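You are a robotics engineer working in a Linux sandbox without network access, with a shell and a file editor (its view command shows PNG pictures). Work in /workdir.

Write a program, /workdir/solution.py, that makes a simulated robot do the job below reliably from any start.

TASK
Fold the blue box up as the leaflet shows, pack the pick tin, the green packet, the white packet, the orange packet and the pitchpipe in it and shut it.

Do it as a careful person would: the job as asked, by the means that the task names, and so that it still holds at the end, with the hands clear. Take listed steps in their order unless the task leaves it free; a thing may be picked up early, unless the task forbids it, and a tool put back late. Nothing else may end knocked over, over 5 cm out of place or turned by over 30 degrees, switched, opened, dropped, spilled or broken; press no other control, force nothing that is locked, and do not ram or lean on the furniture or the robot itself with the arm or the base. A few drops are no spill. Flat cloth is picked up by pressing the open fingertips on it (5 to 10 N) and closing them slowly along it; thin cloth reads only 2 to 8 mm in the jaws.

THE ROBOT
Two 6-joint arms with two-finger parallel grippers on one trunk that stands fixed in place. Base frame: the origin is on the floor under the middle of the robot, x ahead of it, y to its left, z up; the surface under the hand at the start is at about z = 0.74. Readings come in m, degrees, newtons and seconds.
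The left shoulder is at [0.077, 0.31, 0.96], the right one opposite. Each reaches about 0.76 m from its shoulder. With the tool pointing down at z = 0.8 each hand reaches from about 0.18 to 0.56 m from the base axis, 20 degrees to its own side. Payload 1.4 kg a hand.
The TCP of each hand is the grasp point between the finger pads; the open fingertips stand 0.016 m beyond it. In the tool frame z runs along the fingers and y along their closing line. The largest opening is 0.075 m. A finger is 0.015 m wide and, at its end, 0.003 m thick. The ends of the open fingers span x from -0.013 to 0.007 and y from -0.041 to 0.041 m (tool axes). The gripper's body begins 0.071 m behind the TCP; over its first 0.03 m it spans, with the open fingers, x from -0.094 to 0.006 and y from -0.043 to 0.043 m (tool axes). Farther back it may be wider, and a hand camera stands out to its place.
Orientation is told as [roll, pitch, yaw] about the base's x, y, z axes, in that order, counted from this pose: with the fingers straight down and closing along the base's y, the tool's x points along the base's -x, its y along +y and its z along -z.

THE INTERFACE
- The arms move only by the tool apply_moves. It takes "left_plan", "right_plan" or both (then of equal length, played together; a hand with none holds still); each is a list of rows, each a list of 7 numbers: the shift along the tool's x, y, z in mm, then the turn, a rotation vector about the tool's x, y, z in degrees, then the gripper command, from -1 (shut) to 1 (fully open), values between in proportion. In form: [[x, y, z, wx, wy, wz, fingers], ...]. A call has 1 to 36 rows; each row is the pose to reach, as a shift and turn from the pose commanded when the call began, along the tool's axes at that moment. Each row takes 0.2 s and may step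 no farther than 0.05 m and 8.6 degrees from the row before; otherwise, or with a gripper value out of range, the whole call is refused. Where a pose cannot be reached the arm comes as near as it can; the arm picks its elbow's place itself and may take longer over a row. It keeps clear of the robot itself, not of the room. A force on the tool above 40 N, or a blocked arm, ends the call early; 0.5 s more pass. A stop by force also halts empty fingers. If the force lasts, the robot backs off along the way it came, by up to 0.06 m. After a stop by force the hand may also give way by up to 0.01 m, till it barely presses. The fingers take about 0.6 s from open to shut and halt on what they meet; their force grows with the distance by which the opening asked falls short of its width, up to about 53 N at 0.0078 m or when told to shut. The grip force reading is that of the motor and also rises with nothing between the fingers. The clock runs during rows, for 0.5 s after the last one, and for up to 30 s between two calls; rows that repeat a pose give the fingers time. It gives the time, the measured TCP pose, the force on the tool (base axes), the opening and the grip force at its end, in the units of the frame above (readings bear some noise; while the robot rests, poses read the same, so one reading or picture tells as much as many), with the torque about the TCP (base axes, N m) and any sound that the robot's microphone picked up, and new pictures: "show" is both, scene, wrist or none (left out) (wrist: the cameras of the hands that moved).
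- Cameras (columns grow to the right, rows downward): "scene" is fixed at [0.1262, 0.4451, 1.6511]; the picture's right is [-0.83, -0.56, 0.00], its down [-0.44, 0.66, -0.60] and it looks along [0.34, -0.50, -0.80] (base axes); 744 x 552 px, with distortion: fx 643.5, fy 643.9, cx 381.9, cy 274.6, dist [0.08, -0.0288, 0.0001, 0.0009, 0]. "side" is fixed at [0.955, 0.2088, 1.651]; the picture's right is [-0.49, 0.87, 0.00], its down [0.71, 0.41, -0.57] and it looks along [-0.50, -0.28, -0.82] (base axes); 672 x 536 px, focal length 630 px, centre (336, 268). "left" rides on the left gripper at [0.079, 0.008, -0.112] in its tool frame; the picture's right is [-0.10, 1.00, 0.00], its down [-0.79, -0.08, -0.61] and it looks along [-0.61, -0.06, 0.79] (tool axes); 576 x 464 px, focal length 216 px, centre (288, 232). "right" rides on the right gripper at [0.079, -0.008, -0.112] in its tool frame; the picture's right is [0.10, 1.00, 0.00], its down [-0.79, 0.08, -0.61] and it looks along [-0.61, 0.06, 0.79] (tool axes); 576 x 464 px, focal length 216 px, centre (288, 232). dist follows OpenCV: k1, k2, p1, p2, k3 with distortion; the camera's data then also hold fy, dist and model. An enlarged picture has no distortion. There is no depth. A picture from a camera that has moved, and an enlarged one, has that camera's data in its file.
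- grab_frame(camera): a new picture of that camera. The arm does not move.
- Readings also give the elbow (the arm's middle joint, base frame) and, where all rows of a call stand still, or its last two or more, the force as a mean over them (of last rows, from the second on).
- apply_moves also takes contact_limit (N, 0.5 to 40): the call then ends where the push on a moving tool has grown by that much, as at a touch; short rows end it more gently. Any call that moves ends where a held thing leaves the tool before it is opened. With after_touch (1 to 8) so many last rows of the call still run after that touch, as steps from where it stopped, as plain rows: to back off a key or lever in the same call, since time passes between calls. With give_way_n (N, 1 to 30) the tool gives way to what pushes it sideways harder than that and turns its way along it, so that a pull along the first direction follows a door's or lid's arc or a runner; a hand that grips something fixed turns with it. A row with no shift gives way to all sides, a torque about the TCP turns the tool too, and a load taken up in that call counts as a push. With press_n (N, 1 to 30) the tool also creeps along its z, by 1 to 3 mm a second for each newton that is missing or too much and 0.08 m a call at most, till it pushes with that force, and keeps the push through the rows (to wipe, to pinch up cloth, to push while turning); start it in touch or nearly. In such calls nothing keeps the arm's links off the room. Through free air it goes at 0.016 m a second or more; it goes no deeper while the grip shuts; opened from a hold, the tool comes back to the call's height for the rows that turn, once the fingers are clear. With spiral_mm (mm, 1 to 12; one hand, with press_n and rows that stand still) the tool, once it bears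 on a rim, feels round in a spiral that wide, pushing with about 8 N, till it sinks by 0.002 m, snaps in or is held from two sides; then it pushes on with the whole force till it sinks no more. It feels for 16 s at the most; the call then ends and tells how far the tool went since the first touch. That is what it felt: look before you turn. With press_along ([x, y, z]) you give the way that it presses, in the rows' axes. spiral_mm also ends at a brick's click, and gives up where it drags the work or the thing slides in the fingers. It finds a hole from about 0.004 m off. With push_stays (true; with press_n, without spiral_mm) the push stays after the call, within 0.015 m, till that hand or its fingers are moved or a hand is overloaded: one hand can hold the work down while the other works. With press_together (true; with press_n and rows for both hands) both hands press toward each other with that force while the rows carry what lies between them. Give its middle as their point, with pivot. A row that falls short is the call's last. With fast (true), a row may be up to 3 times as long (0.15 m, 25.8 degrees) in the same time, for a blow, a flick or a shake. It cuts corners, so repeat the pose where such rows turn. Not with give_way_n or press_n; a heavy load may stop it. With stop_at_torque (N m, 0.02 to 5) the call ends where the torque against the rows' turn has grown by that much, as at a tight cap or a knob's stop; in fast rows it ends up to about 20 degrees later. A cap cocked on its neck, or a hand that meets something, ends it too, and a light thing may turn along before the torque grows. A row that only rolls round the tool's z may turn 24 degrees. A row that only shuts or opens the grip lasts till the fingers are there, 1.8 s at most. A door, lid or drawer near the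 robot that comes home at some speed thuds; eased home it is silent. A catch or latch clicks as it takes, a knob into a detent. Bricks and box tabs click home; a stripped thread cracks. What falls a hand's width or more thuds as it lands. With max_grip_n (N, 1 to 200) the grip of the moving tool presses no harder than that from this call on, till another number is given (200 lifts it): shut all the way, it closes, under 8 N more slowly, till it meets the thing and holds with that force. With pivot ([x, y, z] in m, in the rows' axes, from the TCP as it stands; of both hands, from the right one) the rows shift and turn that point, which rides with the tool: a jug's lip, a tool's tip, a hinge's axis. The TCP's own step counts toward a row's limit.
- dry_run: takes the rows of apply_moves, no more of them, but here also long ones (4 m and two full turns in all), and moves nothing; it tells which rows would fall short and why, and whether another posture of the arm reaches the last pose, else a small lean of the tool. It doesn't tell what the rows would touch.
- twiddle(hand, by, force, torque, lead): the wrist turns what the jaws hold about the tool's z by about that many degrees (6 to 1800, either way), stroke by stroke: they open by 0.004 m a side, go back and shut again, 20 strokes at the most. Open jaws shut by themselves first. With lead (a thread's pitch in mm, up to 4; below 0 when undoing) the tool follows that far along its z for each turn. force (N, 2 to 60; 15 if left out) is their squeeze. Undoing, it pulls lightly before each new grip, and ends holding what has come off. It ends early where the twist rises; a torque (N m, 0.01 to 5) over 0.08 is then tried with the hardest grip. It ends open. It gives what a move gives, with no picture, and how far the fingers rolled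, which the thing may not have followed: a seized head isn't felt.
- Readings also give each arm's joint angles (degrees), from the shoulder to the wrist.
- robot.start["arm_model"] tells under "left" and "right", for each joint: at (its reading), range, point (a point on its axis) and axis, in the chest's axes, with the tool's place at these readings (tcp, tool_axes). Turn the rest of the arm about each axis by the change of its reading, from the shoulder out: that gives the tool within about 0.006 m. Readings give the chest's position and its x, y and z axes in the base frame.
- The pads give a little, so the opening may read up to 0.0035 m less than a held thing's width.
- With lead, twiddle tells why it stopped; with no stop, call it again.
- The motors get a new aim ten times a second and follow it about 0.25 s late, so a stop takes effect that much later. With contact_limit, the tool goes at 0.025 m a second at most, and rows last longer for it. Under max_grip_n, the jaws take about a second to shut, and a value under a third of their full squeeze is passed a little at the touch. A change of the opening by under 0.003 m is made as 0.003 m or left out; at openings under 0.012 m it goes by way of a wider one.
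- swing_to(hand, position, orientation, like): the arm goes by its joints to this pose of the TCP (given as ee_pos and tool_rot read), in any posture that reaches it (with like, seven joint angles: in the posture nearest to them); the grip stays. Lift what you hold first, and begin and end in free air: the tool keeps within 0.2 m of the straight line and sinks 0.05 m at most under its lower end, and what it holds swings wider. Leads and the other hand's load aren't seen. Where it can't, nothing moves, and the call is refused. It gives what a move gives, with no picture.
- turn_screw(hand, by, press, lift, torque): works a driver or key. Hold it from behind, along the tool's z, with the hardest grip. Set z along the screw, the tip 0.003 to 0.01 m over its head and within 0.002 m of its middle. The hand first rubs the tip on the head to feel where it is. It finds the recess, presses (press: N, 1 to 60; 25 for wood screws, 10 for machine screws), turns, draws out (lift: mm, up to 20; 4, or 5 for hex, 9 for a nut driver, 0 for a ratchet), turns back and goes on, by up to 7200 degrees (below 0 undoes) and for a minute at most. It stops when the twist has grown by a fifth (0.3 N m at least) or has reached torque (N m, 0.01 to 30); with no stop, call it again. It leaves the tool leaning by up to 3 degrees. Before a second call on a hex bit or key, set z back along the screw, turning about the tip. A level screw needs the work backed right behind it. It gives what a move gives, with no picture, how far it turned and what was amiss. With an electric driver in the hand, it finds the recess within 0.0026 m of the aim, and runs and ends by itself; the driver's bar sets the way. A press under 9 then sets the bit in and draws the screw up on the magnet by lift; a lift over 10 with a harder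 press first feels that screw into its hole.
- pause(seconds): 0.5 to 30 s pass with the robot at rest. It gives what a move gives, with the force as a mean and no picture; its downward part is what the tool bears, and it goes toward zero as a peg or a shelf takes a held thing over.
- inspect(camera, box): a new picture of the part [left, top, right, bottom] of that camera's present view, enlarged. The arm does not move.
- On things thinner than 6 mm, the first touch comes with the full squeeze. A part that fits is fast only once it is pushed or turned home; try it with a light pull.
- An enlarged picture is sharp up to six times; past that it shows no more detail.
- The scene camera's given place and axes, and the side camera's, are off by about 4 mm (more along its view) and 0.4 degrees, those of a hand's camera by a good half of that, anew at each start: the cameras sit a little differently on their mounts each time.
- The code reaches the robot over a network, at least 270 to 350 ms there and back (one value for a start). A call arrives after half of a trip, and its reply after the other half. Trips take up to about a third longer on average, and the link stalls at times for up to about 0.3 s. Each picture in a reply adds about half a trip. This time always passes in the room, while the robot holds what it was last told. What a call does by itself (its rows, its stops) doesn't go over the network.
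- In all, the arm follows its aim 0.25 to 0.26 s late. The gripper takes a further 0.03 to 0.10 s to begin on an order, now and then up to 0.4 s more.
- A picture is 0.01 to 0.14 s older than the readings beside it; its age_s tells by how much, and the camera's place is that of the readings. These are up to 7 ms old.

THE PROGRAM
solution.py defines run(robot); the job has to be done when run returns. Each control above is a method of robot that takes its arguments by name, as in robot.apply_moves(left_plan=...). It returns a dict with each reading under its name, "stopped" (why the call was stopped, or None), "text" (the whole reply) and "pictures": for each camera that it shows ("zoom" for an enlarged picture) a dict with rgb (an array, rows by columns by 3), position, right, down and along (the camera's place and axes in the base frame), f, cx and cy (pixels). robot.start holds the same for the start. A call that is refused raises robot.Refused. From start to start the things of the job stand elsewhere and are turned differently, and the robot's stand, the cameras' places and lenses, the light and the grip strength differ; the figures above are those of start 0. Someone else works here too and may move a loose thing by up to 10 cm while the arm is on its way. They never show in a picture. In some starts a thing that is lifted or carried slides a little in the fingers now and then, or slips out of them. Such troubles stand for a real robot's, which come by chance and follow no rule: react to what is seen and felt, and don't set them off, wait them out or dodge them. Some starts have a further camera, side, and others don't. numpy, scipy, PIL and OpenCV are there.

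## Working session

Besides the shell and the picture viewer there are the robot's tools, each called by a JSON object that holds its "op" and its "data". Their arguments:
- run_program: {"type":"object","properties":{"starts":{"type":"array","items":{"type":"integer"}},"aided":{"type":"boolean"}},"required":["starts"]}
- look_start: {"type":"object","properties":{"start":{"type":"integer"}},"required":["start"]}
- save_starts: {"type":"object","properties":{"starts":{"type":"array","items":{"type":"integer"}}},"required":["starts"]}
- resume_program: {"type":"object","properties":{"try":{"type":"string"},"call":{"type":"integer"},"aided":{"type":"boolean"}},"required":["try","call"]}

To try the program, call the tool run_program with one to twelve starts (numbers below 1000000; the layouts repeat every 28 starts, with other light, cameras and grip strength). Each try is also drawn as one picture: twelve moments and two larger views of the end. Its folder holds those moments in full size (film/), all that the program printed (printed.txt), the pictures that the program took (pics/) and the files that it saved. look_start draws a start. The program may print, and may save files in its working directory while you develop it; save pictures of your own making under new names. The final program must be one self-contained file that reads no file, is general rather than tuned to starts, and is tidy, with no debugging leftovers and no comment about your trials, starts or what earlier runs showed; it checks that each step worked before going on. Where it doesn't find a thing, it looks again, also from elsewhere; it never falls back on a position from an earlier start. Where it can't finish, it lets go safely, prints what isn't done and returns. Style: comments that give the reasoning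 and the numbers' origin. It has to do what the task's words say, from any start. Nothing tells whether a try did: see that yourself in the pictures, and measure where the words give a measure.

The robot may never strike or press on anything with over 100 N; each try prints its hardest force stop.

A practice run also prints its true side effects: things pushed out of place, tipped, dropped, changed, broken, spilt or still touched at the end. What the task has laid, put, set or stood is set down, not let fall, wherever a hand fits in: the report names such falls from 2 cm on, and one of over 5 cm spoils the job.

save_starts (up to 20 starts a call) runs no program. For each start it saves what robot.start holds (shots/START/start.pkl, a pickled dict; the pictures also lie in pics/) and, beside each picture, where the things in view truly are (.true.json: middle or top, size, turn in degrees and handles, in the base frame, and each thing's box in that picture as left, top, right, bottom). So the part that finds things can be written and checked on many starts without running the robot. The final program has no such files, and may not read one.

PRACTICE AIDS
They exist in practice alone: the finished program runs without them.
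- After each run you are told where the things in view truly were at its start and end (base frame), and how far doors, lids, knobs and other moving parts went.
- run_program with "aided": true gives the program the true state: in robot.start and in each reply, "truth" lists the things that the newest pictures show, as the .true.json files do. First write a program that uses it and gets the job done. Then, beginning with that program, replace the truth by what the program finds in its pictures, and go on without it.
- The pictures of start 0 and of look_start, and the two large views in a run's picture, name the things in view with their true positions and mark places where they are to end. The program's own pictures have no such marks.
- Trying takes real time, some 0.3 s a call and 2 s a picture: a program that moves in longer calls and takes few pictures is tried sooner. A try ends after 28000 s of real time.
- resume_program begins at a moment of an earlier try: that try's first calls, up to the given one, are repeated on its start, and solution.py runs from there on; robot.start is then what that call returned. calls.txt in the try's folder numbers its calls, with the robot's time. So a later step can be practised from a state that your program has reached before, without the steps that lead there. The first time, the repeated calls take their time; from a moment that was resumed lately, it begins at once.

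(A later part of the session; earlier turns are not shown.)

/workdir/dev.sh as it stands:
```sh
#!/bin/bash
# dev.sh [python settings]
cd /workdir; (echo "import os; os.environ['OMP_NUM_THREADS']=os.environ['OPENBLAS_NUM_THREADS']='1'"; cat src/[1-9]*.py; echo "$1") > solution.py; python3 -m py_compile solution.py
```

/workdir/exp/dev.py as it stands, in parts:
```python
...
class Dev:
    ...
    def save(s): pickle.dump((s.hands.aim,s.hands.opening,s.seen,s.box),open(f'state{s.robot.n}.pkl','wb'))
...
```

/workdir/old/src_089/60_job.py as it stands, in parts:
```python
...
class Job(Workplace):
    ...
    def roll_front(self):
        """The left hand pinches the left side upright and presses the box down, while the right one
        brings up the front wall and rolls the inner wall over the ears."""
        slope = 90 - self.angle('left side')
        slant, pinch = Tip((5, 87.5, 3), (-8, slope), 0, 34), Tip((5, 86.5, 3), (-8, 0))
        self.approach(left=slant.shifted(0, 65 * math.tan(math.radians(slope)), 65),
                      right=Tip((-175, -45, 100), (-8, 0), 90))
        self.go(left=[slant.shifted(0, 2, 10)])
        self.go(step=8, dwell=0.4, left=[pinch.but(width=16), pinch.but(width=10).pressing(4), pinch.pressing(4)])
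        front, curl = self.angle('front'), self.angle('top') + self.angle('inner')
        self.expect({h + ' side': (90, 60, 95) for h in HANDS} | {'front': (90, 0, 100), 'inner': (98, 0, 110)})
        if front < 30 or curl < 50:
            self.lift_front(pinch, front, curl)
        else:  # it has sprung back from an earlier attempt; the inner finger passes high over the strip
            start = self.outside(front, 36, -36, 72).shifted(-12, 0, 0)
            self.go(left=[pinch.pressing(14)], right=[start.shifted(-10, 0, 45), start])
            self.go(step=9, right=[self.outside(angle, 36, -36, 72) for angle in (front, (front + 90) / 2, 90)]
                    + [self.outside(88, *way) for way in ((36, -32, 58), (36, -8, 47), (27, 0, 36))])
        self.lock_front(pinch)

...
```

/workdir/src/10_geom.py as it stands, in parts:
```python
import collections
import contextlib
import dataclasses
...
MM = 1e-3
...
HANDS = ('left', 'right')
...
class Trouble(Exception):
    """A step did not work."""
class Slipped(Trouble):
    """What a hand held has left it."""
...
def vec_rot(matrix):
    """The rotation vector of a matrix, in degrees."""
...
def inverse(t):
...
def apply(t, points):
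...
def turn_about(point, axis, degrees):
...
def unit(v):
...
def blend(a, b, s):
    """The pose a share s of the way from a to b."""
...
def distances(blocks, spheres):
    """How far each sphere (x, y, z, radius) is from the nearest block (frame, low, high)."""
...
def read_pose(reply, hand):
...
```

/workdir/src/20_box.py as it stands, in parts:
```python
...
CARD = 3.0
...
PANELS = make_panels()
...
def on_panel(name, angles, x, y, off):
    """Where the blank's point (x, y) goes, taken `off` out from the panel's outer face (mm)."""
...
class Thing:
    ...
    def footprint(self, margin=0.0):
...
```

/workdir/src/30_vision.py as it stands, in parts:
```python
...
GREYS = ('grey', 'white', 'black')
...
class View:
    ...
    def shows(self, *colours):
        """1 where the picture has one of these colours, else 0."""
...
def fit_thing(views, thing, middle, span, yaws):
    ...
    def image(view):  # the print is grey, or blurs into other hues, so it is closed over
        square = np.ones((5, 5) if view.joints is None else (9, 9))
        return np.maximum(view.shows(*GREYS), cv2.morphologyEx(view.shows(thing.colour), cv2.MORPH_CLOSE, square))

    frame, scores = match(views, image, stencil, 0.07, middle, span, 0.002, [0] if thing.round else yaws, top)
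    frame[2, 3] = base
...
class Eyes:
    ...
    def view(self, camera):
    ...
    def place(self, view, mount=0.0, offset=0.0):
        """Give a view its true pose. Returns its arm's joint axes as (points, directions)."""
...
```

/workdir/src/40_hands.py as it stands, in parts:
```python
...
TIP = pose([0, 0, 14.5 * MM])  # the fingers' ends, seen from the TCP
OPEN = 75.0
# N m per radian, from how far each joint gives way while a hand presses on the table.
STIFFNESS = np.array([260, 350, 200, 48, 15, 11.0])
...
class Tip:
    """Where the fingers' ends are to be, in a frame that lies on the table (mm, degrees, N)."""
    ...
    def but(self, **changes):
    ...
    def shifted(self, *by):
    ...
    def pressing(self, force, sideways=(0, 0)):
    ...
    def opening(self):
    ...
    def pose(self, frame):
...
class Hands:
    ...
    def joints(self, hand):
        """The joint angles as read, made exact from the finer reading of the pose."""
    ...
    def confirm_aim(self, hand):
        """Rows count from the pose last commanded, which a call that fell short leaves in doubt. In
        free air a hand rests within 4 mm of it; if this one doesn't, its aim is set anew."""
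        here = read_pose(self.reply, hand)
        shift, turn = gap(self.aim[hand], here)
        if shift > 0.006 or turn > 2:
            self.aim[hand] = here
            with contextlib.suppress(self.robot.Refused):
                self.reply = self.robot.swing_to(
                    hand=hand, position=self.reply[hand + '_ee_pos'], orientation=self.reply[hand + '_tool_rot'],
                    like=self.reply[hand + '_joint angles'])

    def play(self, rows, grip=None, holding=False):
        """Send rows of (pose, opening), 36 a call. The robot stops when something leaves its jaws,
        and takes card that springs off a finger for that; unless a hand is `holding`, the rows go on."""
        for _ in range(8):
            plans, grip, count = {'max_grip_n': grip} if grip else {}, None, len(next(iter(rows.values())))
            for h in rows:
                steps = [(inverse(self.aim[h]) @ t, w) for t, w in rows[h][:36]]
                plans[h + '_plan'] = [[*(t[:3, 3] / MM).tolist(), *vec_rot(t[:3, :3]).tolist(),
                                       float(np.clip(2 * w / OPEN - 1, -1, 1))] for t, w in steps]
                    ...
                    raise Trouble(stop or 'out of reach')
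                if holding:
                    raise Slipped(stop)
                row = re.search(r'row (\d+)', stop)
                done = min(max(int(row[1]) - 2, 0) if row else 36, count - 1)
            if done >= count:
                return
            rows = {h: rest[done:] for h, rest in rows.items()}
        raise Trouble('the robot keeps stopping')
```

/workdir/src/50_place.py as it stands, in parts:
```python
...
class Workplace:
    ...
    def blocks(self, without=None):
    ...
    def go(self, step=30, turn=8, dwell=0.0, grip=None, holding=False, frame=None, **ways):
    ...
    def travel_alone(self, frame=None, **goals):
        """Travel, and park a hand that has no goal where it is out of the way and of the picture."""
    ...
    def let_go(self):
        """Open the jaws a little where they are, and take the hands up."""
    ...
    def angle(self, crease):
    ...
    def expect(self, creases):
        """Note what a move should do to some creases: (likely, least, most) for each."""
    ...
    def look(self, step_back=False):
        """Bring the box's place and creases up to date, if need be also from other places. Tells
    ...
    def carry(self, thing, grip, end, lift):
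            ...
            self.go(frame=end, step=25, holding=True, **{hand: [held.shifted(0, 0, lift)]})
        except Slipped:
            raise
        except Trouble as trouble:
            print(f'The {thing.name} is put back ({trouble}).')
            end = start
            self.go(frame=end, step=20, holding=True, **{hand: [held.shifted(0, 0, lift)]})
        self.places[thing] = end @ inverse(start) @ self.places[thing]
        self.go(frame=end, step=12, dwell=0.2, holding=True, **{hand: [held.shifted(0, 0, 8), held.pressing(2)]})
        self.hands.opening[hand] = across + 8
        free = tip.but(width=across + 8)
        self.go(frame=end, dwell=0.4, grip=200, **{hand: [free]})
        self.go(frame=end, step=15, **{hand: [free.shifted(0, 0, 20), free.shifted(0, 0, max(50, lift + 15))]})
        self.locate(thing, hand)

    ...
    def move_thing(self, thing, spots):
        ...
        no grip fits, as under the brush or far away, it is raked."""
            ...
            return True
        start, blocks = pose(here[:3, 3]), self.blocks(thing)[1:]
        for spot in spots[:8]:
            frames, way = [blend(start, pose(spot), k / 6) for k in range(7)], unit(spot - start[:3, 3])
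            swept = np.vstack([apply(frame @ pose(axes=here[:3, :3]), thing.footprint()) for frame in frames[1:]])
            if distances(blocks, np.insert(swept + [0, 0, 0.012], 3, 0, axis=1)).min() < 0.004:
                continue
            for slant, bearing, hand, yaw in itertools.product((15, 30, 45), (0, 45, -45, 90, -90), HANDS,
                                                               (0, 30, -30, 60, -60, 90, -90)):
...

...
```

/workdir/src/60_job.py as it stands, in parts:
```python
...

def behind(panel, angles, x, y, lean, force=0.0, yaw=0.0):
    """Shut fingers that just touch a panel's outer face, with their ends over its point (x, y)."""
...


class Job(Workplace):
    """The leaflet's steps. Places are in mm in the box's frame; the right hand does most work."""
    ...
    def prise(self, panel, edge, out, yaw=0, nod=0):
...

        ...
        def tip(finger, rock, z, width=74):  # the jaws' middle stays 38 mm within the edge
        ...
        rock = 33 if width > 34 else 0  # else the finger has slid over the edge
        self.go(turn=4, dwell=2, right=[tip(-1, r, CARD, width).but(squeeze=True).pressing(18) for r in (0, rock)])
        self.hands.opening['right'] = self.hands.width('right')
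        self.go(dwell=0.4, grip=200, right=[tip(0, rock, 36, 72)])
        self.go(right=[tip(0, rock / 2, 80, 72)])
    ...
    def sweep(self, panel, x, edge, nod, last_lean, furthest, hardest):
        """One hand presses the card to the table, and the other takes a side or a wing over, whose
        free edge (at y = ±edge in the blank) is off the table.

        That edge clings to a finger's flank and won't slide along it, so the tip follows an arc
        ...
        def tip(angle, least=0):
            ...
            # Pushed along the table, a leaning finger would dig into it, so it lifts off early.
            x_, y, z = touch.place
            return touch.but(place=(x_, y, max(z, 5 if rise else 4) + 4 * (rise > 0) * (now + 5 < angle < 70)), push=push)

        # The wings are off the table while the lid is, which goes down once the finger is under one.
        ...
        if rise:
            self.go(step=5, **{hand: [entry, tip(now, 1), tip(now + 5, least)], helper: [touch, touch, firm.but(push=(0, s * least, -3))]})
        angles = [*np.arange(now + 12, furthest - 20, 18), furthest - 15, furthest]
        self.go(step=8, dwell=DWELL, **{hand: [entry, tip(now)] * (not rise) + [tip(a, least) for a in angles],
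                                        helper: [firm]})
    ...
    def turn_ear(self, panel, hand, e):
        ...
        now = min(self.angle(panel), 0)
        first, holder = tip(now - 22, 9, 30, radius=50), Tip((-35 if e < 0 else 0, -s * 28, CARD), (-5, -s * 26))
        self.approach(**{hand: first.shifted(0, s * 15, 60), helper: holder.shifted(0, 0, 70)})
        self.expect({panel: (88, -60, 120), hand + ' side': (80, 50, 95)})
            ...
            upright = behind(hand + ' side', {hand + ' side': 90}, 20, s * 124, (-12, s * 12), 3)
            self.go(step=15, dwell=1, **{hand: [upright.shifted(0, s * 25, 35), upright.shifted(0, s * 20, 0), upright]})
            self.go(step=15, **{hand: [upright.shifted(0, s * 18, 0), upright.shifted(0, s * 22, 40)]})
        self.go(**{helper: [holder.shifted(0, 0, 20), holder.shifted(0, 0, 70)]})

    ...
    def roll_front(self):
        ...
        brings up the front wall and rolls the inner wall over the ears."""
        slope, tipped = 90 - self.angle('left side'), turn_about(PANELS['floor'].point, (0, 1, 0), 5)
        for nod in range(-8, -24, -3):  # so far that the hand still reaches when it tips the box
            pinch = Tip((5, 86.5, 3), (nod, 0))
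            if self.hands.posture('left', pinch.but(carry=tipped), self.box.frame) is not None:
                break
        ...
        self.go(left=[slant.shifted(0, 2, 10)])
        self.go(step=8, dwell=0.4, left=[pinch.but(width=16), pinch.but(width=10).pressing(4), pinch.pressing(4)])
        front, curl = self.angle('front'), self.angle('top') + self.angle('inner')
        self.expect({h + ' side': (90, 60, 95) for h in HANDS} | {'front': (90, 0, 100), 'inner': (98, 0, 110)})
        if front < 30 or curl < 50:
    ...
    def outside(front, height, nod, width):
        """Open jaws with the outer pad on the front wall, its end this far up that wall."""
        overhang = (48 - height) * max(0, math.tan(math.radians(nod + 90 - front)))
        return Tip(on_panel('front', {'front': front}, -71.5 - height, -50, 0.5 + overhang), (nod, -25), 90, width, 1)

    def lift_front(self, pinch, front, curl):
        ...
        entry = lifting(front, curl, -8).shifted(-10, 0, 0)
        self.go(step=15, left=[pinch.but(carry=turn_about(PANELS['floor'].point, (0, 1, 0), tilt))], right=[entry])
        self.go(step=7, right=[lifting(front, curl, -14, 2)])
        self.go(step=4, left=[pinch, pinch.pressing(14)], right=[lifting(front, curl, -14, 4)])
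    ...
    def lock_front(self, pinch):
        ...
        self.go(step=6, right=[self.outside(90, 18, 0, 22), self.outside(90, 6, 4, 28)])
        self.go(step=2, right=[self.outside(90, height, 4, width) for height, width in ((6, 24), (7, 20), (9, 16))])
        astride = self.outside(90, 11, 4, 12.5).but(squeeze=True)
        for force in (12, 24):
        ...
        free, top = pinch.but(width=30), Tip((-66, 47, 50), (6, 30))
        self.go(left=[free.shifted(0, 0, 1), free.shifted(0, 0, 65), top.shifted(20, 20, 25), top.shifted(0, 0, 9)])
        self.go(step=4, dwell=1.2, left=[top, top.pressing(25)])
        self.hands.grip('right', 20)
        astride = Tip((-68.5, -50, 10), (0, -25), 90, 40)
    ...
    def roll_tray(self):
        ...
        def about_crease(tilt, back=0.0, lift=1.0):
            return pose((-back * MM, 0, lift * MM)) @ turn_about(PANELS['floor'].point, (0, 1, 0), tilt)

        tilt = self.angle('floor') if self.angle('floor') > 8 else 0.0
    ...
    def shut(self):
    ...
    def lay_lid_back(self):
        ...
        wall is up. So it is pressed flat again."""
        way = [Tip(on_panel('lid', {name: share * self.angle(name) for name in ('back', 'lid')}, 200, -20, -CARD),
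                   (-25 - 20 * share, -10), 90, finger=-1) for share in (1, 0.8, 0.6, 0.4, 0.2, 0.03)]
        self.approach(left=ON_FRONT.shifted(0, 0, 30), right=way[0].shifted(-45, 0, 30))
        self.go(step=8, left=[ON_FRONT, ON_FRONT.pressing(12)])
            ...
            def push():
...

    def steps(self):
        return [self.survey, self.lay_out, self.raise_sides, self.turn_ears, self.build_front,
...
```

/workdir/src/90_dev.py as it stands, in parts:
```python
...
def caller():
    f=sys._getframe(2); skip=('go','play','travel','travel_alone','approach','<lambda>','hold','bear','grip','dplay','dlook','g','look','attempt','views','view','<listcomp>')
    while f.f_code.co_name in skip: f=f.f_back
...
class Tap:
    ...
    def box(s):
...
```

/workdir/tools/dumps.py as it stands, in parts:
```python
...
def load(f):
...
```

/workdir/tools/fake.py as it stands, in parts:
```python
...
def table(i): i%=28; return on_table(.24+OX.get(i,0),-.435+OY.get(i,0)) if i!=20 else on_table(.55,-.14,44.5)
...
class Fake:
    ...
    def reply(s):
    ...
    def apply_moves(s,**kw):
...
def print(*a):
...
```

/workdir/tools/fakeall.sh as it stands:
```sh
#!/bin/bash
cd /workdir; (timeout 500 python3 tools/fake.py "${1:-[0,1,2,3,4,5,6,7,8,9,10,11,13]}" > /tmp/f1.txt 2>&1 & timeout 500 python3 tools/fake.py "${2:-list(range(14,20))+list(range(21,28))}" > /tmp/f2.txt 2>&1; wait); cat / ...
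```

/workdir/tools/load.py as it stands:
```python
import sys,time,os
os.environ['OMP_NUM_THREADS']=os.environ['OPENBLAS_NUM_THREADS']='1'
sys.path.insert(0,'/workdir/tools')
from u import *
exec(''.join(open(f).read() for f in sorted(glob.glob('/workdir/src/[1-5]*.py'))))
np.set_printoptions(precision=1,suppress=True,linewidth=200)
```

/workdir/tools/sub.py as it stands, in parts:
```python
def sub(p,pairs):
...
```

```bash
cd /workdir; ls runs | grep -E "start(12|20|48|76|104|40|68|96|124|132)$"; ls shots | tr '\n' ' '; cat tools/fake.py | head -120
```

```text
060_start12
081_start12
085_start12
093_start68
094_start68
095_start68
096_start68
097_start96
0 1 10 100 101 102 103 104 105 106 107 108 109 11 110 111 112 113 114 115 116 117 118 119 12 13 14 15 16 17 18 19 2 20 21 22 23 24 25 26 27 28 29 3 30 31 4 5 6 7 8 9 """kinematic stand-in: runs the whole job with perfect sight; reports reach and clearance"""
exec(open('/workdir/tools/load.py').read().replace('[1-5]','[1-6]'))
OX={2:.05,3:.05,23:.05,26:.05,1:-.05,9:-.05,14:-.05,17:-.05,27:-.05}
OY={**{i:-.05 for i in(1,2,9,11,14,15,25,26)},**{i:-.1 for i in (7,8,13,27)}}
def table(i): i%=28; return on_table(.24+OX.get(i,0),-.435+OY.get(i,0)) if i!=20 else on_table(.55,-.14,44.5)
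NAMES=['fin']*2*len(COARSE_FACE)+['palm']*9+['neck']*2+['stalk']*4+['cam','m5a','m5b','m4','fa1','fa2','fa3','elb']
class Fake:
    class Refused(Exception): pass
    def __init__(s,i):
        s.st=pickle.load(open(f'/workdir/shots/{i}/start.pkl','rb')); s.ch={h:Chain(s.st,h) for h in HANDS}
        s.T={h:read_pose(s.st,h) for h in HANDS}; s.q={h:np.array(s.st[h+'_joint angles'])[Chain.USED] for h in HANDS}; s.w={h:75 for h in HANDS}
        s.t=0; s.job=None; s.held={}; s.start=s.reply(); s.m={}; s.why=collections.defaultdict(str); s.calls=0
    def reply(s):
        r=dict(s.st); r.update(stopped=None,text='click click',clock=s.t)
        for h in HANDS:
            r[h+'_ee_pos']=s.T[h][:3,3]; r[h+'_tool_rot']=Rotation.from_matrix(s.T[h][:3,:3]@TOOL_DOWN).as_euler('xyz',degrees=True)
            q=np.zeros(7); q[Chain.USED]=s.q[h]; r[h+'_joint angles']=q; r[h+'_grip_width']=max(s.w[h],s.held.get(h,0))*MM
        return r
    def note(s,k,v,why=''):
        f=sys._getframe(); names=[]
        while f: names.append(f.f_code.co_name); f=f.f_back
        names=[n for n in names if n not in('note','np2','check','apply_moves','play','go','<lambda>','until','attempt','<module>','main','hold','approach','grip','travel_alone')]
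        names+=['end','end']; key=(names[1]+'*' if names[0]=='travel' and names[1]!='travel' else names[2]+'*' if names[0]=='travel' else names[0],k)
        s.why[key]=why if v<s.m.get(key,999) else s.why[key]; s.m[key]=min(s.m.get(key,999),v)
    def check(s):
        J=s.job
        if J is None or J.table is None: return
        B={h:J.hands.body(h,s.q[h],s.w[h]) for h in HANDS}; A=np.vstack(list(B.values())); l,r=B.values()
        g=between(l,r); i,j=np.unravel_index(g.argmin(),g.shape); s.note('hands',g.min()*1000-15,NAMES[i]+'-'+NAMES[j])
        s.note('beam',distances([BEAM],A).min()*1000); A=np.vstack([J.hands.body(h,s.q[h]+J.hands.offset[h],s.w[h]) for h in HANDS])
        for n,b in zip(('wall','bench','brush','leaflet'),ROOM[1:]): d=distances([(J.table,*b)],A); s.note(n,d.min()*1000,NAMES[d.argmin()%len(l)]+'lr'[d.argmin()//len(l)])
        s.note('table',distances([(J.table,*ROOM[0])],A[A[:,3]>0.0115]).min()*1000+5)
    def apply_moves(s,**kw):
        T0=dict(s.T); n=len(kw.get('left_plan') or kw['right_plan']); s.calls+=1
        for k in range(n):
            ch=False
            for h in HANDS:
                if h+'_plan' in kw:
                    r=kw[h+'_plan'][k]; T=T0[h]@pose(np.array(r[:3])*MM,rot_vec(r[3:6])); g=gap(T,s.T[h])
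                    assert g[0]<0.05 and g[1]<8.6,g
                    s.T[h]=T; s.w[h]=(r[6]+1)*37.5; q0=s.q[h]; s.q[h],ok=s.ch[h].solve(T,s.q[h],0)
                    if not ok: s.note('joint '+h,-1)
                    if 'max_grip_n' in kw: s.held[h]={15:66,200:0,12:9,24:9}.get(kw['max_grip_n'],getattr(s,'across',0))
                    ch|=g[0]>1e-5 or g[1]>1e-3
            if ch: s.check()
        s.t+=n*.2+.9
        return s.reply()
class FakeJob(Job):
    def look(s,step_back=False): s.doubts={}; s.nlooks=getattr(s,'nlooks',0)+1
    def locate(s,thing,hand,look_in=True): look_in and s.in_box(thing) and s.travel_alone(**{hand: Tip((28, SIGN[hand] * 8, 88), (5, SIGN[hand] * 5), width=OPEN)})
    def carry(s,thing,grip,end,height): s.hands.robot.across=min(np.ptp(grip.rim[:,1])*1000,grip.tip.width-8); s.log.append(f'^{height}'); return super().carry(thing,grip,end,height)
    def shift_thing(s,thing,spots):
        if len(s.log)>22: raise Trouble('loop')
        a=s.places[thing]; ok=super().shift_thing(thing,spots); s.log.append(f'{thing.name[:2]}:{gap(a,s.places[thing])[0]*1000:.0f}' if ok else thing.name[:2]+':NO'); return ok
    def survey(s):
        s.hands.rise(1.04); s.hands.travel(np.eye(4), s.parked, [BEAM]); t=truth(s.i%28); s.log=[]
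        s.table=table(s.i); s.parked['right']=s.parked['right'].shifted(0,min(0,s.table[1,3]*1000+435),0); b=t['blue box']; s.box=Box(on_table(*b['centre'][:2],b['yaw']+90),{})
        s.eyes.views=lambda h:[]; s.eyes.view=lambda h:None; s.eyes.feel=lambda *a:0; s.log.append(f'T{len(s.tour())}')
        s.places={th:on_table(*t[th.name]['centre'][:2],t[th.name]['yaw']) for th in THINGS}
        tips = {h: Tip((-25, k * 62, CARD + 2), (-18, k * 16)) for h, k in SIGN.items()}; f=s.over_blank(); s.reach_for_box(tips,f); s.bear(f,tips,14); s.go(frame=f, **{h: [tip.shifted(0, 0, 60)] for h, tip in tips.items()})
_np=Hands.needed_posture
def np2(s,hand,tip,frame,ease):
    if ease==12 and s.posture(hand,tip,frame) is None: s.robot.note('ease '+hand,-next((e for e in (2,4,6,8,10,12) if s.posture(hand,tip,frame,e) is not None),99))
    return _np(s,hand,tip,frame,ease)
Hands.needed_posture=np2
import builtins
def print(*a):
    if a[0] not in SAID: builtins.print(*a,flush=True)
    if str(a[0]).startswith('Could not'): SAID.add(a[0])
SAID=set()
def main(i,lim=dict(hands=7,beam=3,wall=3,bench=3,brush=2,leaflet=6,table=6)):
    f=Fake(i%28); J=FakeJob(f); O=pickle.load(open('/workdir/tools/offsets.pkl','rb')); J.hands.offset=O[i%len(O)] if i>27 else J.hands.offset; J.i=i; f.job=J; t0=time.time()
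    for st in J.steps():
        try: st()
        except Trouble as e:
            print('  FAIL',st.__name__,e)
            break
    sys.stdout.reconfigure(line_buffering=True); print(i,OX.get(i%28,0),OY.get(i%28,0),'NO'*any('NO' in x for x in J.log),'|',' '.join(f'{a}/{k}:{v:.0f}'+(f.why[a,k] if os.environ.get('WHY') else '') for (a,k),v in f.m.items() if v<lim.get(k,-7) and not(a in('swing_lid','tuck_flap') and k=='hands' and v>3)))
if __name__=='__main__':
    for i in eval(sys.argv[1]): main(i)
```

```bash
cd /workdir && ls shots/20 shots/20/pics 2>/dev/null; python3 - <<'E'
from PIL import Image
import glob
fs=sorted(glob.glob('/workdir/shots/20/pics/*.png')); print(fs)
ims=[Image.open(f).convert('RGB') for f in fs if 'scene' in f or 'side' in f]
W=sum(i.width for i in ims); H=max(i.height for i in ims)
o=Image.new('RGB',(W,H)); x=0
for i in ims: o.paste(i,(x,0)); x+=i.width
o.save('/workdir/v/a.png')
import json
f=[f for f in glob.glob('/workdir/shots/20/pics/*scene*.true.json')][0]
for t in json.load(open(f)) if isinstance(json.load(open(f)),list) else json.load(open(f))['things']:
    if 'now' not in t: print(t['name'],t['centre'],t.get('yaw'))
E
WHY=1 timeout 400 python3 tools/fake.py "[20,12]"
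```

```text
shots/20:
pics
start.pkl

shots/20/pics:
000_left.json
000_left.png
000_left.true.json
000_right.json
000_right.png
000_right.true.json
000_scene.json
000_scene.png
000_scene.true.json
000_side.json
000_side.png
000_side.true.json
['/workdir/shots/20/pics/000_left.png', '/workdir/shots/20/pics/000_right.png', '/workdir/shots/20/pics/000_scene.png', '/workdir/shots/20/pics/000_side.png']
blue box [0.556, 0.228, 0.741] 77.0
pick tin [0.427, 0.482, 0.748] 128.0
  FAIL survey the right hand does not reach [0.5 0.2 0.8]
20 0 0  | bear/ease right:-99
12 0 0 NO | drag/hands:4m5b-m5aTraceback (most recent call last):
  File "<stdin>", line 12, in <module>
KeyError: 'centre'
```

View /workdir/v/a.png

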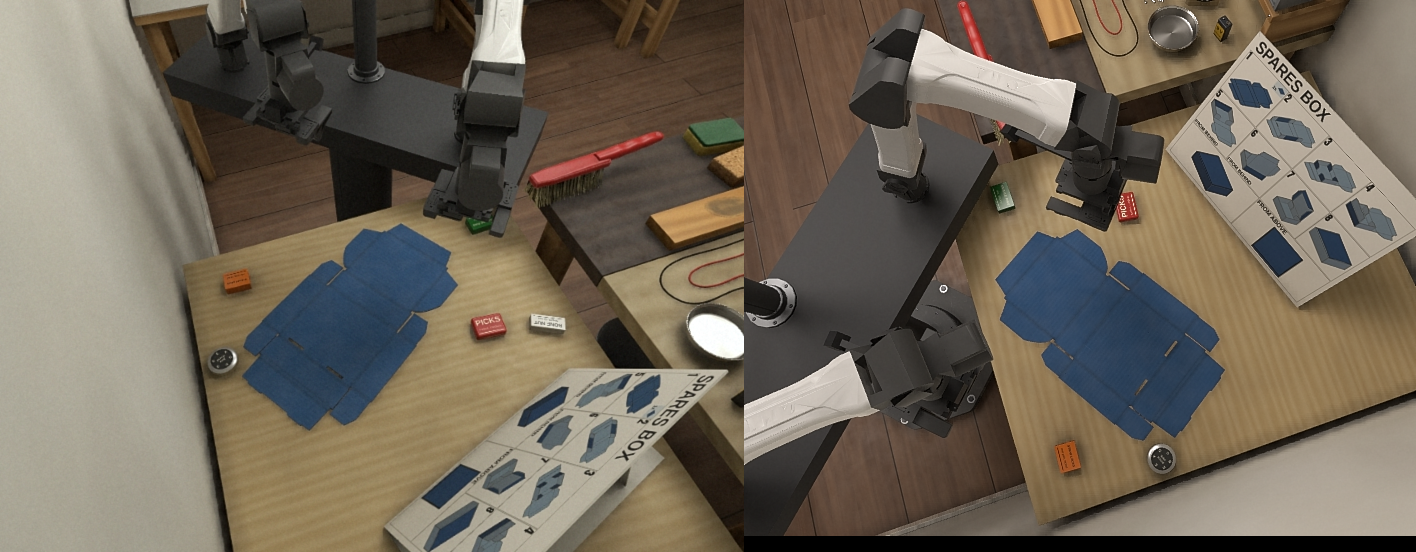

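```bash
cd /workdir && python3 - <<'E'
import sys
sys.path.insert(0,'tools'); from sub import sub
sub('10_geom.py',[("import collections\nimport contextlib",'''"""Folds the blue box as its leaflet shows, packs the five things in it and shuts it.

The box is modelled as fifteen stiff panels on springy creases. The model is fitted to the edges in
the pictures, and the same fit tells the errors of the cameras and of the soft arms' joints. Each of
the leaflet's steps is a way for the fingertips in the box's own frame. After it the model is fitted
again, and the step is repeated until the pictures show that it has worked.
"""
import collections
import contextlib''')])
sub('30_vision.py',[("""        square = np.ones((5, 5) if view.joints is None else (9, 9))
        return np.maximum(view.shows(*GREYS), cv2.morphologyEx(view.shows(thing.colour), cv2.MORPH_CLOSE, square))
""","""        square = np.ones((5, 5) if view.joints is None else (9, 9))
        closed = cv2.morphologyEx(view.shows(thing.colour), cv2.MORPH_CLOSE, square)
        return np.maximum(view.shows(*GREYS), closed)
""")])
sub('40_hands.py',[("""                self.reply = self.robot.swing_to(
                    hand=hand, position=self.reply[hand + '_ee_pos'], orientation=self.reply[hand + '_tool_rot'],
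                    like=self.reply[hand + '_joint angles'])
""","""                self.reply = self.robot.swing_to(
                    hand=hand, position=self.reply[hand + '_ee_pos'],
                    orientation=self.reply[hand + '_tool_rot'], like=self.reply[hand + '_joint angles'])
"""),
(("    def play(self, rows","        raise Trouble('the robot keeps stopping')"),'''    def send(self, rows, grip):
        """One call of apply_moves, with rows of (pose, opening) and, if given, a new limit for the grip."""
        plans = {'max_grip_n': grip} if grip else {}
        for h, plan in rows.items():
            steps = [(inverse(self.aim[h]) @ t, w) for t, w in plan]
            plans[h + '_plan'] = [[*(t[:3, 3] / MM).tolist(), *vec_rot(t[:3, :3]).tolist(),
                                   float(np.clip(2 * w / OPEN - 1, -1, 1))] for t, w in steps]
        try:
            self.reply = self.robot.apply_moves(**plans)
        except self.robot.Refused as refusal:
            raise Trouble(f'a move was refused: {refusal}') from None
        for h, plan in rows.items():
            self.aim[h], self.opening[h] = plan[-1]
        self.clicks += self.reply['text'].count('click')

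    def play(self, rows, grip=None, holding=False):
        """Play any number of rows. The robot stops when something leaves its jaws, and takes card
        that springs off a finger for that; unless a hand is `holding`, the rows then go on."""
        for _ in range(8):
            count = len(next(iter(rows.values())))
            self.send({h: plan[:ROWS] for h, plan in rows.items()}, grip)
            stop, done, grip = self.reply['stopped'], ROWS, None
            if stop or 'out of reach' in self.reply['text']:
                # A stop puts the aims of both arms where the arms are, so a hand at rest loses its push.
                unsure = HANDS if stop else tuple(rows)
                rows = {h: rows.get(h) or [(self.aim[h], self.opening[h])] * count for h in HANDS}
                self.aim.update({h: read_pose(self.reply, h) for h in unsure})
                if not stop or 'left the tool' not in stop:
                    raise Trouble(stop or 'out of reach')
                if holding:
                    raise Slipped(stop)
                row = re.search(r'row (\\d+)', stop)
                done = min(max(int(row[1]) - 2, 0) if row else ROWS, count - 1)
            if done >= count:
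                return
            rows = {h: rest[done:] for h, rest in rows.items()}
'''),
("OPEN = 75.0\n","OPEN = 75.0  # the jaws' largest opening\nROWS = 36  # the most that one call takes\n"),
])
E
cat tools/sub.py; tail -45 src/40_hands.py
```

```text
def sub(p,pairs):
    p='/workdir/src/'+p; s=open(p).read()
    for a,b in pairs:
        if isinstance(a,tuple):
            i=s.index(a[0]); j=s.index(a[1],i) if a[1] else len(s); s=s[:i]+b+s[j:]
        else:
            assert s.count(a)==1,(p,a,s.count(a)); s=s.replace(a,b)
    open(p,'w').write(s)
        shift, turn = gap(self.aim[hand], here)
        if shift > 0.006 or turn > 2:
            self.aim[hand] = here
            with contextlib.suppress(self.robot.Refused):
                self.reply = self.robot.swing_to(
                    hand=hand, position=self.reply[hand + '_ee_pos'],
                    orientation=self.reply[hand + '_tool_rot'], like=self.reply[hand + '_joint angles'])

    def send(self, rows, grip):
        """One call of apply_moves, with rows of (pose, opening) and, if given, a new limit for the grip."""
        plans = {'max_grip_n': grip} if grip else {}
        for h, plan in rows.items():
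            steps = [(inverse(self.aim[h]) @ t, w) for t, w in plan]
            plans[h + '_plan'] = [[*(t[:3, 3] / MM).tolist(), *vec_rot(t[:3, :3]).tolist(),
                                   float(np.clip(2 * w / OPEN - 1, -1, 1))] for t, w in steps]
        try:
            self.reply = self.robot.apply_moves(**plans)
        except self.robot.Refused as refusal:
            raise Trouble(f'a move was refused: {refusal}') from None
        for h, plan in rows.items():
            self.aim[h], self.opening[h] = plan[-1]
        self.clicks += self.reply['text'].count('click')

    def play(self, rows, grip=None, holding=False):
        """Play any number of rows. The robot stops when something leaves its jaws, and takes card
        that springs off a finger for that; unless a hand is `holding`, the rows then go on."""
        for _ in range(8):
            count = len(next(iter(rows.values())))
            self.send({h: plan[:ROWS] for h, plan in rows.items()}, grip)
            stop, done, grip = self.reply['stopped'], ROWS, None
            if stop or 'out of reach' in self.reply['text']:
                # A stop puts the aims of both arms where the arms are, so a hand at rest loses its push.
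                unsure = HANDS if stop else tuple(rows)
                rows = {h: rows.get(h) or [(self.aim[h], self.opening[h])] * count for h in HANDS}
                self.aim.update({h: read_pose(self.reply, h) for h in unsure})
                if not stop or 'left the tool' not in stop:
                    raise Trouble(stop or 'out of reach')
                if holding:
                    raise Slipped(stop)
                row = re.search(r'row (\d+)', stop)
                done = min(max(int(row[1]) - 2, 0) if row else ROWS, count - 1)
            if done >= count:
                return
            rows = {h: rest[done:] for h, rest in rows.items()}
        raise Trouble('the robot keeps stopping')
```

```bash
cd /workdir && python3 - <<'E'
import sys
sys.path.insert(0,'tools'); from sub import sub
sub('50_place.py',[
("""        self.go(frame=end, step=12, dwell=0.2, holding=True, **{hand: [held.shifted(0, 0, 8), held.pressing(2)]})
""","""        self.go(frame=end, step=12, dwell=0.2, holding=True,
                **{hand: [held.shifted(0, 0, 8), held.pressing(2)]})
"""),
("""        start, blocks = pose(here[:3, 3]), self.blocks(thing)[1:]
        for spot in spots[:8]:
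            frames, way = [blend(start, pose(spot), k / 6) for k in range(7)], unit(spot - start[:3, 3])
            swept = np.vstack([apply(frame @ pose(axes=here[:3, :3]), thing.footprint()) for frame in frames[1:]])
            if distances(blocks, np.insert(swept + [0, 0, 0.012], 3, 0, axis=1)).min() < 0.004:
                continue
""","""        start, rim = pose(here[:3, 3]), thing.footprint() @ here[:3, :3].T + [0, 0, 0.012]
        for spot in spots[:8]:
            frames, way = [blend(start, pose(spot), k / 6) for k in range(7)], unit(spot - start[:3, 3])
            swept = np.vstack([apply(frame, rim) for frame in frames[1:]])
            if distances(self.blocks(thing), np.insert(swept, 3, 0, axis=1)).min() < 0.004:
                continue
"""),
])
sub('60_job.py',[
("""        self.go(turn=4, dwell=2, right=[tip(-1, r, CARD, width).but(squeeze=True).pressing(18) for r in (0, rock)])
""","""        self.go(turn=4, dwell=2,
                right=[tip(-1, r, CARD, width).but(squeeze=True).pressing(18) for r in (0, rock)])
"""),
("""        free edge (at y = ±edge in the blank) is off the table.
""","""        free edge (`edge` mm from the blank's middle line) is off the table. At the `furthest` angle
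        the finger leans outward by `last_lean` and pushes with the `hardest` force.
"""),
("""            x_, y, z = touch.place
            return touch.but(place=(x_, y, max(z, 5 if rise else 4) + 4 * (rise > 0) * (now + 5 < angle < 70)), push=push)
""","""            z = max(touch.place[2], 5 if rise else 4) + (4 if rise and now + 5 < angle < 70 else 0)
            return touch.but(place=(*touch.place[:2], z), push=push)
"""),
("""            self.go(step=5, **{hand: [entry, tip(now, 1), tip(now + 5, least)], helper: [touch, touch, firm.but(push=(0, s * least, -3))]})
""","""            self.go(step=5, **{hand: [entry, tip(now, 1), tip(now + 5, least)],
                               helper: [touch, touch, holder.pressing(3, (0, s * least))]})
"""),
("""        first, holder = tip(now - 22, 9, 30, radius=50), Tip((-35 if e < 0 else 0, -s * 28, CARD), (-5, -s * 26))
""","""        first = tip(now - 22, 9, 30, radius=50)
        holder = Tip((-35 if e < 0 else 0, -s * 28, CARD), (-5, -s * 26))
"""),
("""            self.go(step=15, dwell=1, **{hand: [upright.shifted(0, s * 25, 35), upright.shifted(0, s * 20, 0), upright]})
""","""            self.go(step=15, dwell=1,
                    **{hand: [upright.shifted(0, s * 25, 35), upright.shifted(0, s * 20, 0), upright]})
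"""),
("""        self.go(step=8, dwell=0.4, left=[pinch.but(width=16), pinch.but(width=10).pressing(4), pinch.pressing(4)])
""","""        self.go(step=8, dwell=0.4,
                left=[pinch.but(width=16), pinch.but(width=10).pressing(4), pinch.pressing(4)])
"""),
("""        return Tip(on_panel('front', {'front': front}, -71.5 - height, -50, 0.5 + overhang), (nod, -25), 90, width, 1)
""","""        place = on_panel('front', {'front': front}, -71.5 - height, -50, 0.5 + overhang)
        return Tip(place, (nod, -25), 90, width, 1)
"""),
("""        self.go(step=15, left=[pinch.but(carry=turn_about(PANELS['floor'].point, (0, 1, 0), tilt))], right=[entry])
""","""        self.go(step=15, left=[pinch.but(carry=tipped(tilt))], right=[entry])
"""),
("""        slope, tipped = 90 - self.angle('left side'), turn_about(PANELS['floor'].point, (0, 1, 0), 5)
""","""        slope = 90 - self.angle('left side')
"""),
("pinch.but(carry=tipped), self.box.frame)","pinch.but(carry=tipped(5)), self.box.frame)"),
("""            return pose((-back * MM, 0, lift * MM)) @ turn_about(PANELS['floor'].point, (0, 1, 0), tilt)
""","""            return pose((-back * MM, 0, lift * MM)) @ tipped(tilt)
"""),
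("""def behind(panel,""",'''def tipped(angle):
    """The motion that tips the tray up about its back crease."""
    return turn_about(PANELS['floor'].point, PANELS['floor'].axis, angle)


def behind(panel,'''),
("""        self.go(step=2, right=[self.outside(90, height, 4, width) for height, width in ((6, 24), (7, 20), (9, 16))])
""","""        self.go(step=2, right=[self.outside(90, z, 4, width) for z, width in ((6, 24), (7, 20), (9, 16))])
"""),
("""        self.go(left=[free.shifted(0, 0, 1), free.shifted(0, 0, 65), top.shifted(20, 20, 25), top.shifted(0, 0, 9)])
""","""        self.go(left=[free.shifted(0, 0, 1), free.shifted(0, 0, 65),
                      top.shifted(20, 20, 25), top.shifted(0, 0, 9)])
"""),
("""        way = [Tip(on_panel('lid', {name: share * self.angle(name) for name in ('back', 'lid')}, 200, -20, -CARD),
                   (-25 - 20 * share, -10), 90, finger=-1) for share in (1, 0.8, 0.6, 0.4, 0.2, 0.03)]
""","""        def tip(share):
            angles = {name: share * self.angle(name) for name in ('back', 'lid')}
            return Tip(on_panel('lid', angles, 200, -20, -CARD), (-25 - 20 * share, -10), 90, finger=-1)

        way = [tip(share) for share in (1, 0.8, 0.6, 0.4, 0.2, 0.03)]
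"""),
(("    def steps(self):",None),'''    def withdraw(self):
        """Park both hands, and see that the box has stayed shut without them."""
        self.travel_alone()
        self.expect({'back': (88, 0, 95), 'lid': (92, 0, 95)})
        self.look()
        if not self.is_shut():
            self.shut()
            self.travel_alone()

    def steps(self):
        return [self.survey, self.lay_out, self.raise_sides, self.turn_ears, self.build_front,
                self.crease_back, self.fold_flap, self.fold_wings, self.pack, self.shut, self.withdraw]


def run(robot):
    job = Job(robot)
    steps = job.steps()
    try:
        while steps:
            steps[0]()
            del steps[0]
    except Trouble as trouble:
        job.let_go()
        left = ', '.join(step.__name__.replace('_', ' ') for step in steps)
        print(f'Stopped, since {trouble}. Not done: {left}.')
    else:
        print('The box is folded, packed and shut.')
'''),
])
E
grep -n "def shut" -A24 src/60_job.py; awk 'length>112{print FILENAME": "FNR": "length}' src/[1-6]*.py; grep -h "LOOK" runs/103_start*/log.txt | grep -E "until" | grep -E "flap.*lid" | cut -c1-150 | tail -14
```

```text
428:    def shut(self):
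429-        def closure():
430-            return self.angle('back') + self.angle('lid')
431-
432-        def attempt():
433-            if 40 < closure() < 155:
434-                self.lay_lid_back()
435-            if closure() < 155:
436-                self.clear_back_wall()
437-            rest = np.clip(self.angle('flap'), 52, 68)
438-            if closure() < 155:
439-                self.swing_lid(rest)
440-            else:  # it stays so low only where the flap's end is caught on or behind the front wall
441-                self.approach(right=self.straddle(self.angle('lid'), 85).shifted(-8, 0, 45))
442-            try:
443-                if closure() < 170:
444-                    self.tuck_flap(rest)
445-                self.press_lid()
446-            finally:
447-                self.expect({'back': (88, 0, 95), 'flap': (88, 30, 115), 'lid': (92, 0, 95)})
448-
449-        self.until('shut the lid', lambda: closure() > 176 and self.angle('back') > 80, attempt)
450-
451-    def lay_lid_back(self):
452-        """A lid that has got away stands half open, and from there it would come down before the back
```

```bash
cd /workdir && python3 - <<'E'
import sys
sys.path.insert(0,'tools'); from sub import sub
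sub('60_job.py',[(("    def withdraw(self):","    def steps(self):"),'''    def withdraw(self):
        self.travel_alone()

''')])
E
for d in runs/103_start* runs/104_start120; do echo $d $(grep -B1 "END shut" $d/log.txt | head -1 | cut -c1-150); done; grep -A14 "press_lid" runs/103_start127/log.txt | cut -c1-170; grep -B12 "END shut" runs/103_start113/log.txt | cut -c1-170
```

```text
runs/103_start103 383 LOOK until:1174 3p 2.1s 353/318 e(-1,-0)-0.0 s(-8,-10)4 inner:95(86) back:88(87) lid:93(93) flap:70(87) lfe:97(90) rw:84(91)
runs/103_start113 387 LOOK until:1174 3p 2.2s 409/382 e(-1,-0)0.2 s(-7,-6)4 inner:94(88) back:87(89) lid:93(93) flap:69(87) lfe:97(90)
runs/103_start115 481 LOOK until:1174 4p 2.5s 519/477 e(-1,-0)-0.4 s(-8,-7)2 inner:96(88) back:87(87) lid:92(92) flap:69(88)
runs/103_start116 376 LOOK until:1174 3p 2.0s 466/431 e(-1,0)-0.1 s(-10,-0)1 back:88(87) lid:92(92) flap:67(88)
runs/103_start118 417 LOOK until:1174 3p 2.1s 416/390 e(4,-4)1.7 s(-6,-6)1 inner:96(89) back:87(87) lid:92(91) flap:70(89) lfe:97(90)
runs/103_start120
runs/103_start122 442 LOOK until:1174 4p 2.8s 532/485 e(-2,1)1.0 s(-5,-1)2 inner:94(87) back:87(88) lid:93(94) flap:69(86)
runs/103_start127 425 LOOK until:1174 3p 2.1s 449/409 e(2,-2)2.9 s(-5,-11)0 inner:96(89) back:87(87) lid:92(91) flap:70(90)
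runs/103_start129 455 LOOK until:1174 4p 2.8s 458/428 e(-0,4)1.1 s(-5,-9)2 inner:95(89) back:87(87) lid:92(92) flap:69(89) lfe:82(90)
runs/103_start134 380 LOOK until:1174 3p 1.9s 496/450 e(-3,4)2.2 s(-5,3)2 inner:96(89) back:88(88) lid:92(92) flap:69(88)
runs/103_start135 458 LOOK until:1174 4p 2.6s 444/413 e(1,-2)0.8 s(-12,-4)-1 back:87(87) lid:92(91) flap:68(89)
runs/103_start138 502 LOOK until:1174 4p 2.5s 425/397 e(-1,-0)0.9 s(-11,-4)2 top:96(90) back:87(89) lid:93(93) flap:69(87) lfe:99(90)
runs/104_start120 533 LOOK until:1174 4p 3.1s 467/434 e(1,-1)-0.9 s(-9,-3)1 back:87(87) lid:92(91) flap:68(90) lfe:98(90)
421 press_lid:2109 l(100,129,89)w52F(3,-2,0) r(-56,-20,52)w32F(-2,-1,12) box(2,-1,1)3/0 flap:90 lid:91 
422 press_lid:2110 l(100,129,89)w52F(3,-2,-1) box(2,-1,1)3/0 lbe:90 back:87 
425 LOOK until:1174 3p 2.1s 449/409 e(2,-2)2.9 s(-5,-11)0 inner:96(89) back:87(87) lid:92(91) flap:70(90)
>> END shut call 425 t=829 real=1080 cpu=58
426 run:2238 box(2,-2,1)3/0 
>> END travel_alone call 426 t=840 real=1087 cpu=58
372 tuck_flap:2093 l(94,-25,36)w55F(-4,4,1) box(-2,0,1)-0/0 
373 tuck_flap:2095 l(83,-22,12)w54F(-3,4,19) r(-56,-34,113)w0F(-1,0,1) box(-2,0,1)-0/0 flap:65 lid:61 
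374 bend:2084 r(-58,-26,111)w29F(-1,-2,-1) box(-2,0,1)-0/0 
375 bend:2085 l(83,-22,12)w54F(-3,5,18) r(-34,-24,97)w29F(-3,2,1) box(-1,-2,1)2/0 flap:114 lid:63 
378 LOOK bend:2088 3p 0.7s 330/260 e(-0,2)0.3 s(-6,-7)4 lid:60(63) flap:124(114) lfe:97(90)
379 tuck_flap:2098 l(83,-21,12)w54F(-2,4,20) r(-41,-21,71)w29F(-3,1,3) box(-0,2,1)0/0 flap:120 lid:76 
380 tuck_flap:2099 l(83,-21,12)w54F(-2,4,19) r(-49,-18,61)w32F(1,-1,0) box(-1,2,1)0/0 back:89 flap:94 lid:82 
381 tuck_flap:2101 l(99,127,90)w49F(5,-2,0) box(-1,2,1)0/0 
382 tuck_flap:2103 l(99,127,90)w49F(3,-3,0) r(-50,-18,65)w32F(-2,-1,2) box(-1,2,1)0/0 lid:84 
383 press_lid:2109 l(99,127,90)w49F(3,-1,0) r(-58,-23,50)w32F(-2,-1,2) box(-1,2,1)0/0 flap:87 lid:93 
384 press_lid:2110 l(99,128,90)w49F(2,-2,0) box(-1,2,1)0/0 lbe:90 
387 LOOK until:1174 3p 2.2s 409/382 e(-1,-0)0.2 s(-7,-6)4 inner:94(88) back:87(89) lid:93(93) flap:69(87) lfe:97(90)
>> END shut call 387 t=794 real=974 cpu=52
```

```bash
cd /workdir && ./dev.sh "STOP=None" && WHY=1 tools/fakeall.sh '[0,7]' '[26,27]'
```

```text
0 0 0  | 
7 0 -0.1 NO | send/brush:-0m4l
26 0.05 -0.05 NO | 
27 -0.05 -0.1  | 
```

```bash
cd /workdir && sed -i "s/skip=('go','play',/skip=('go','play','send',/" src/90_dev.py && sed -i "s/'apply_moves','play','go'/'apply_moves','play','send','go'/" tools/fake.py && ./dev.sh "STOP=None" && echo ok
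```

```text
ok
```

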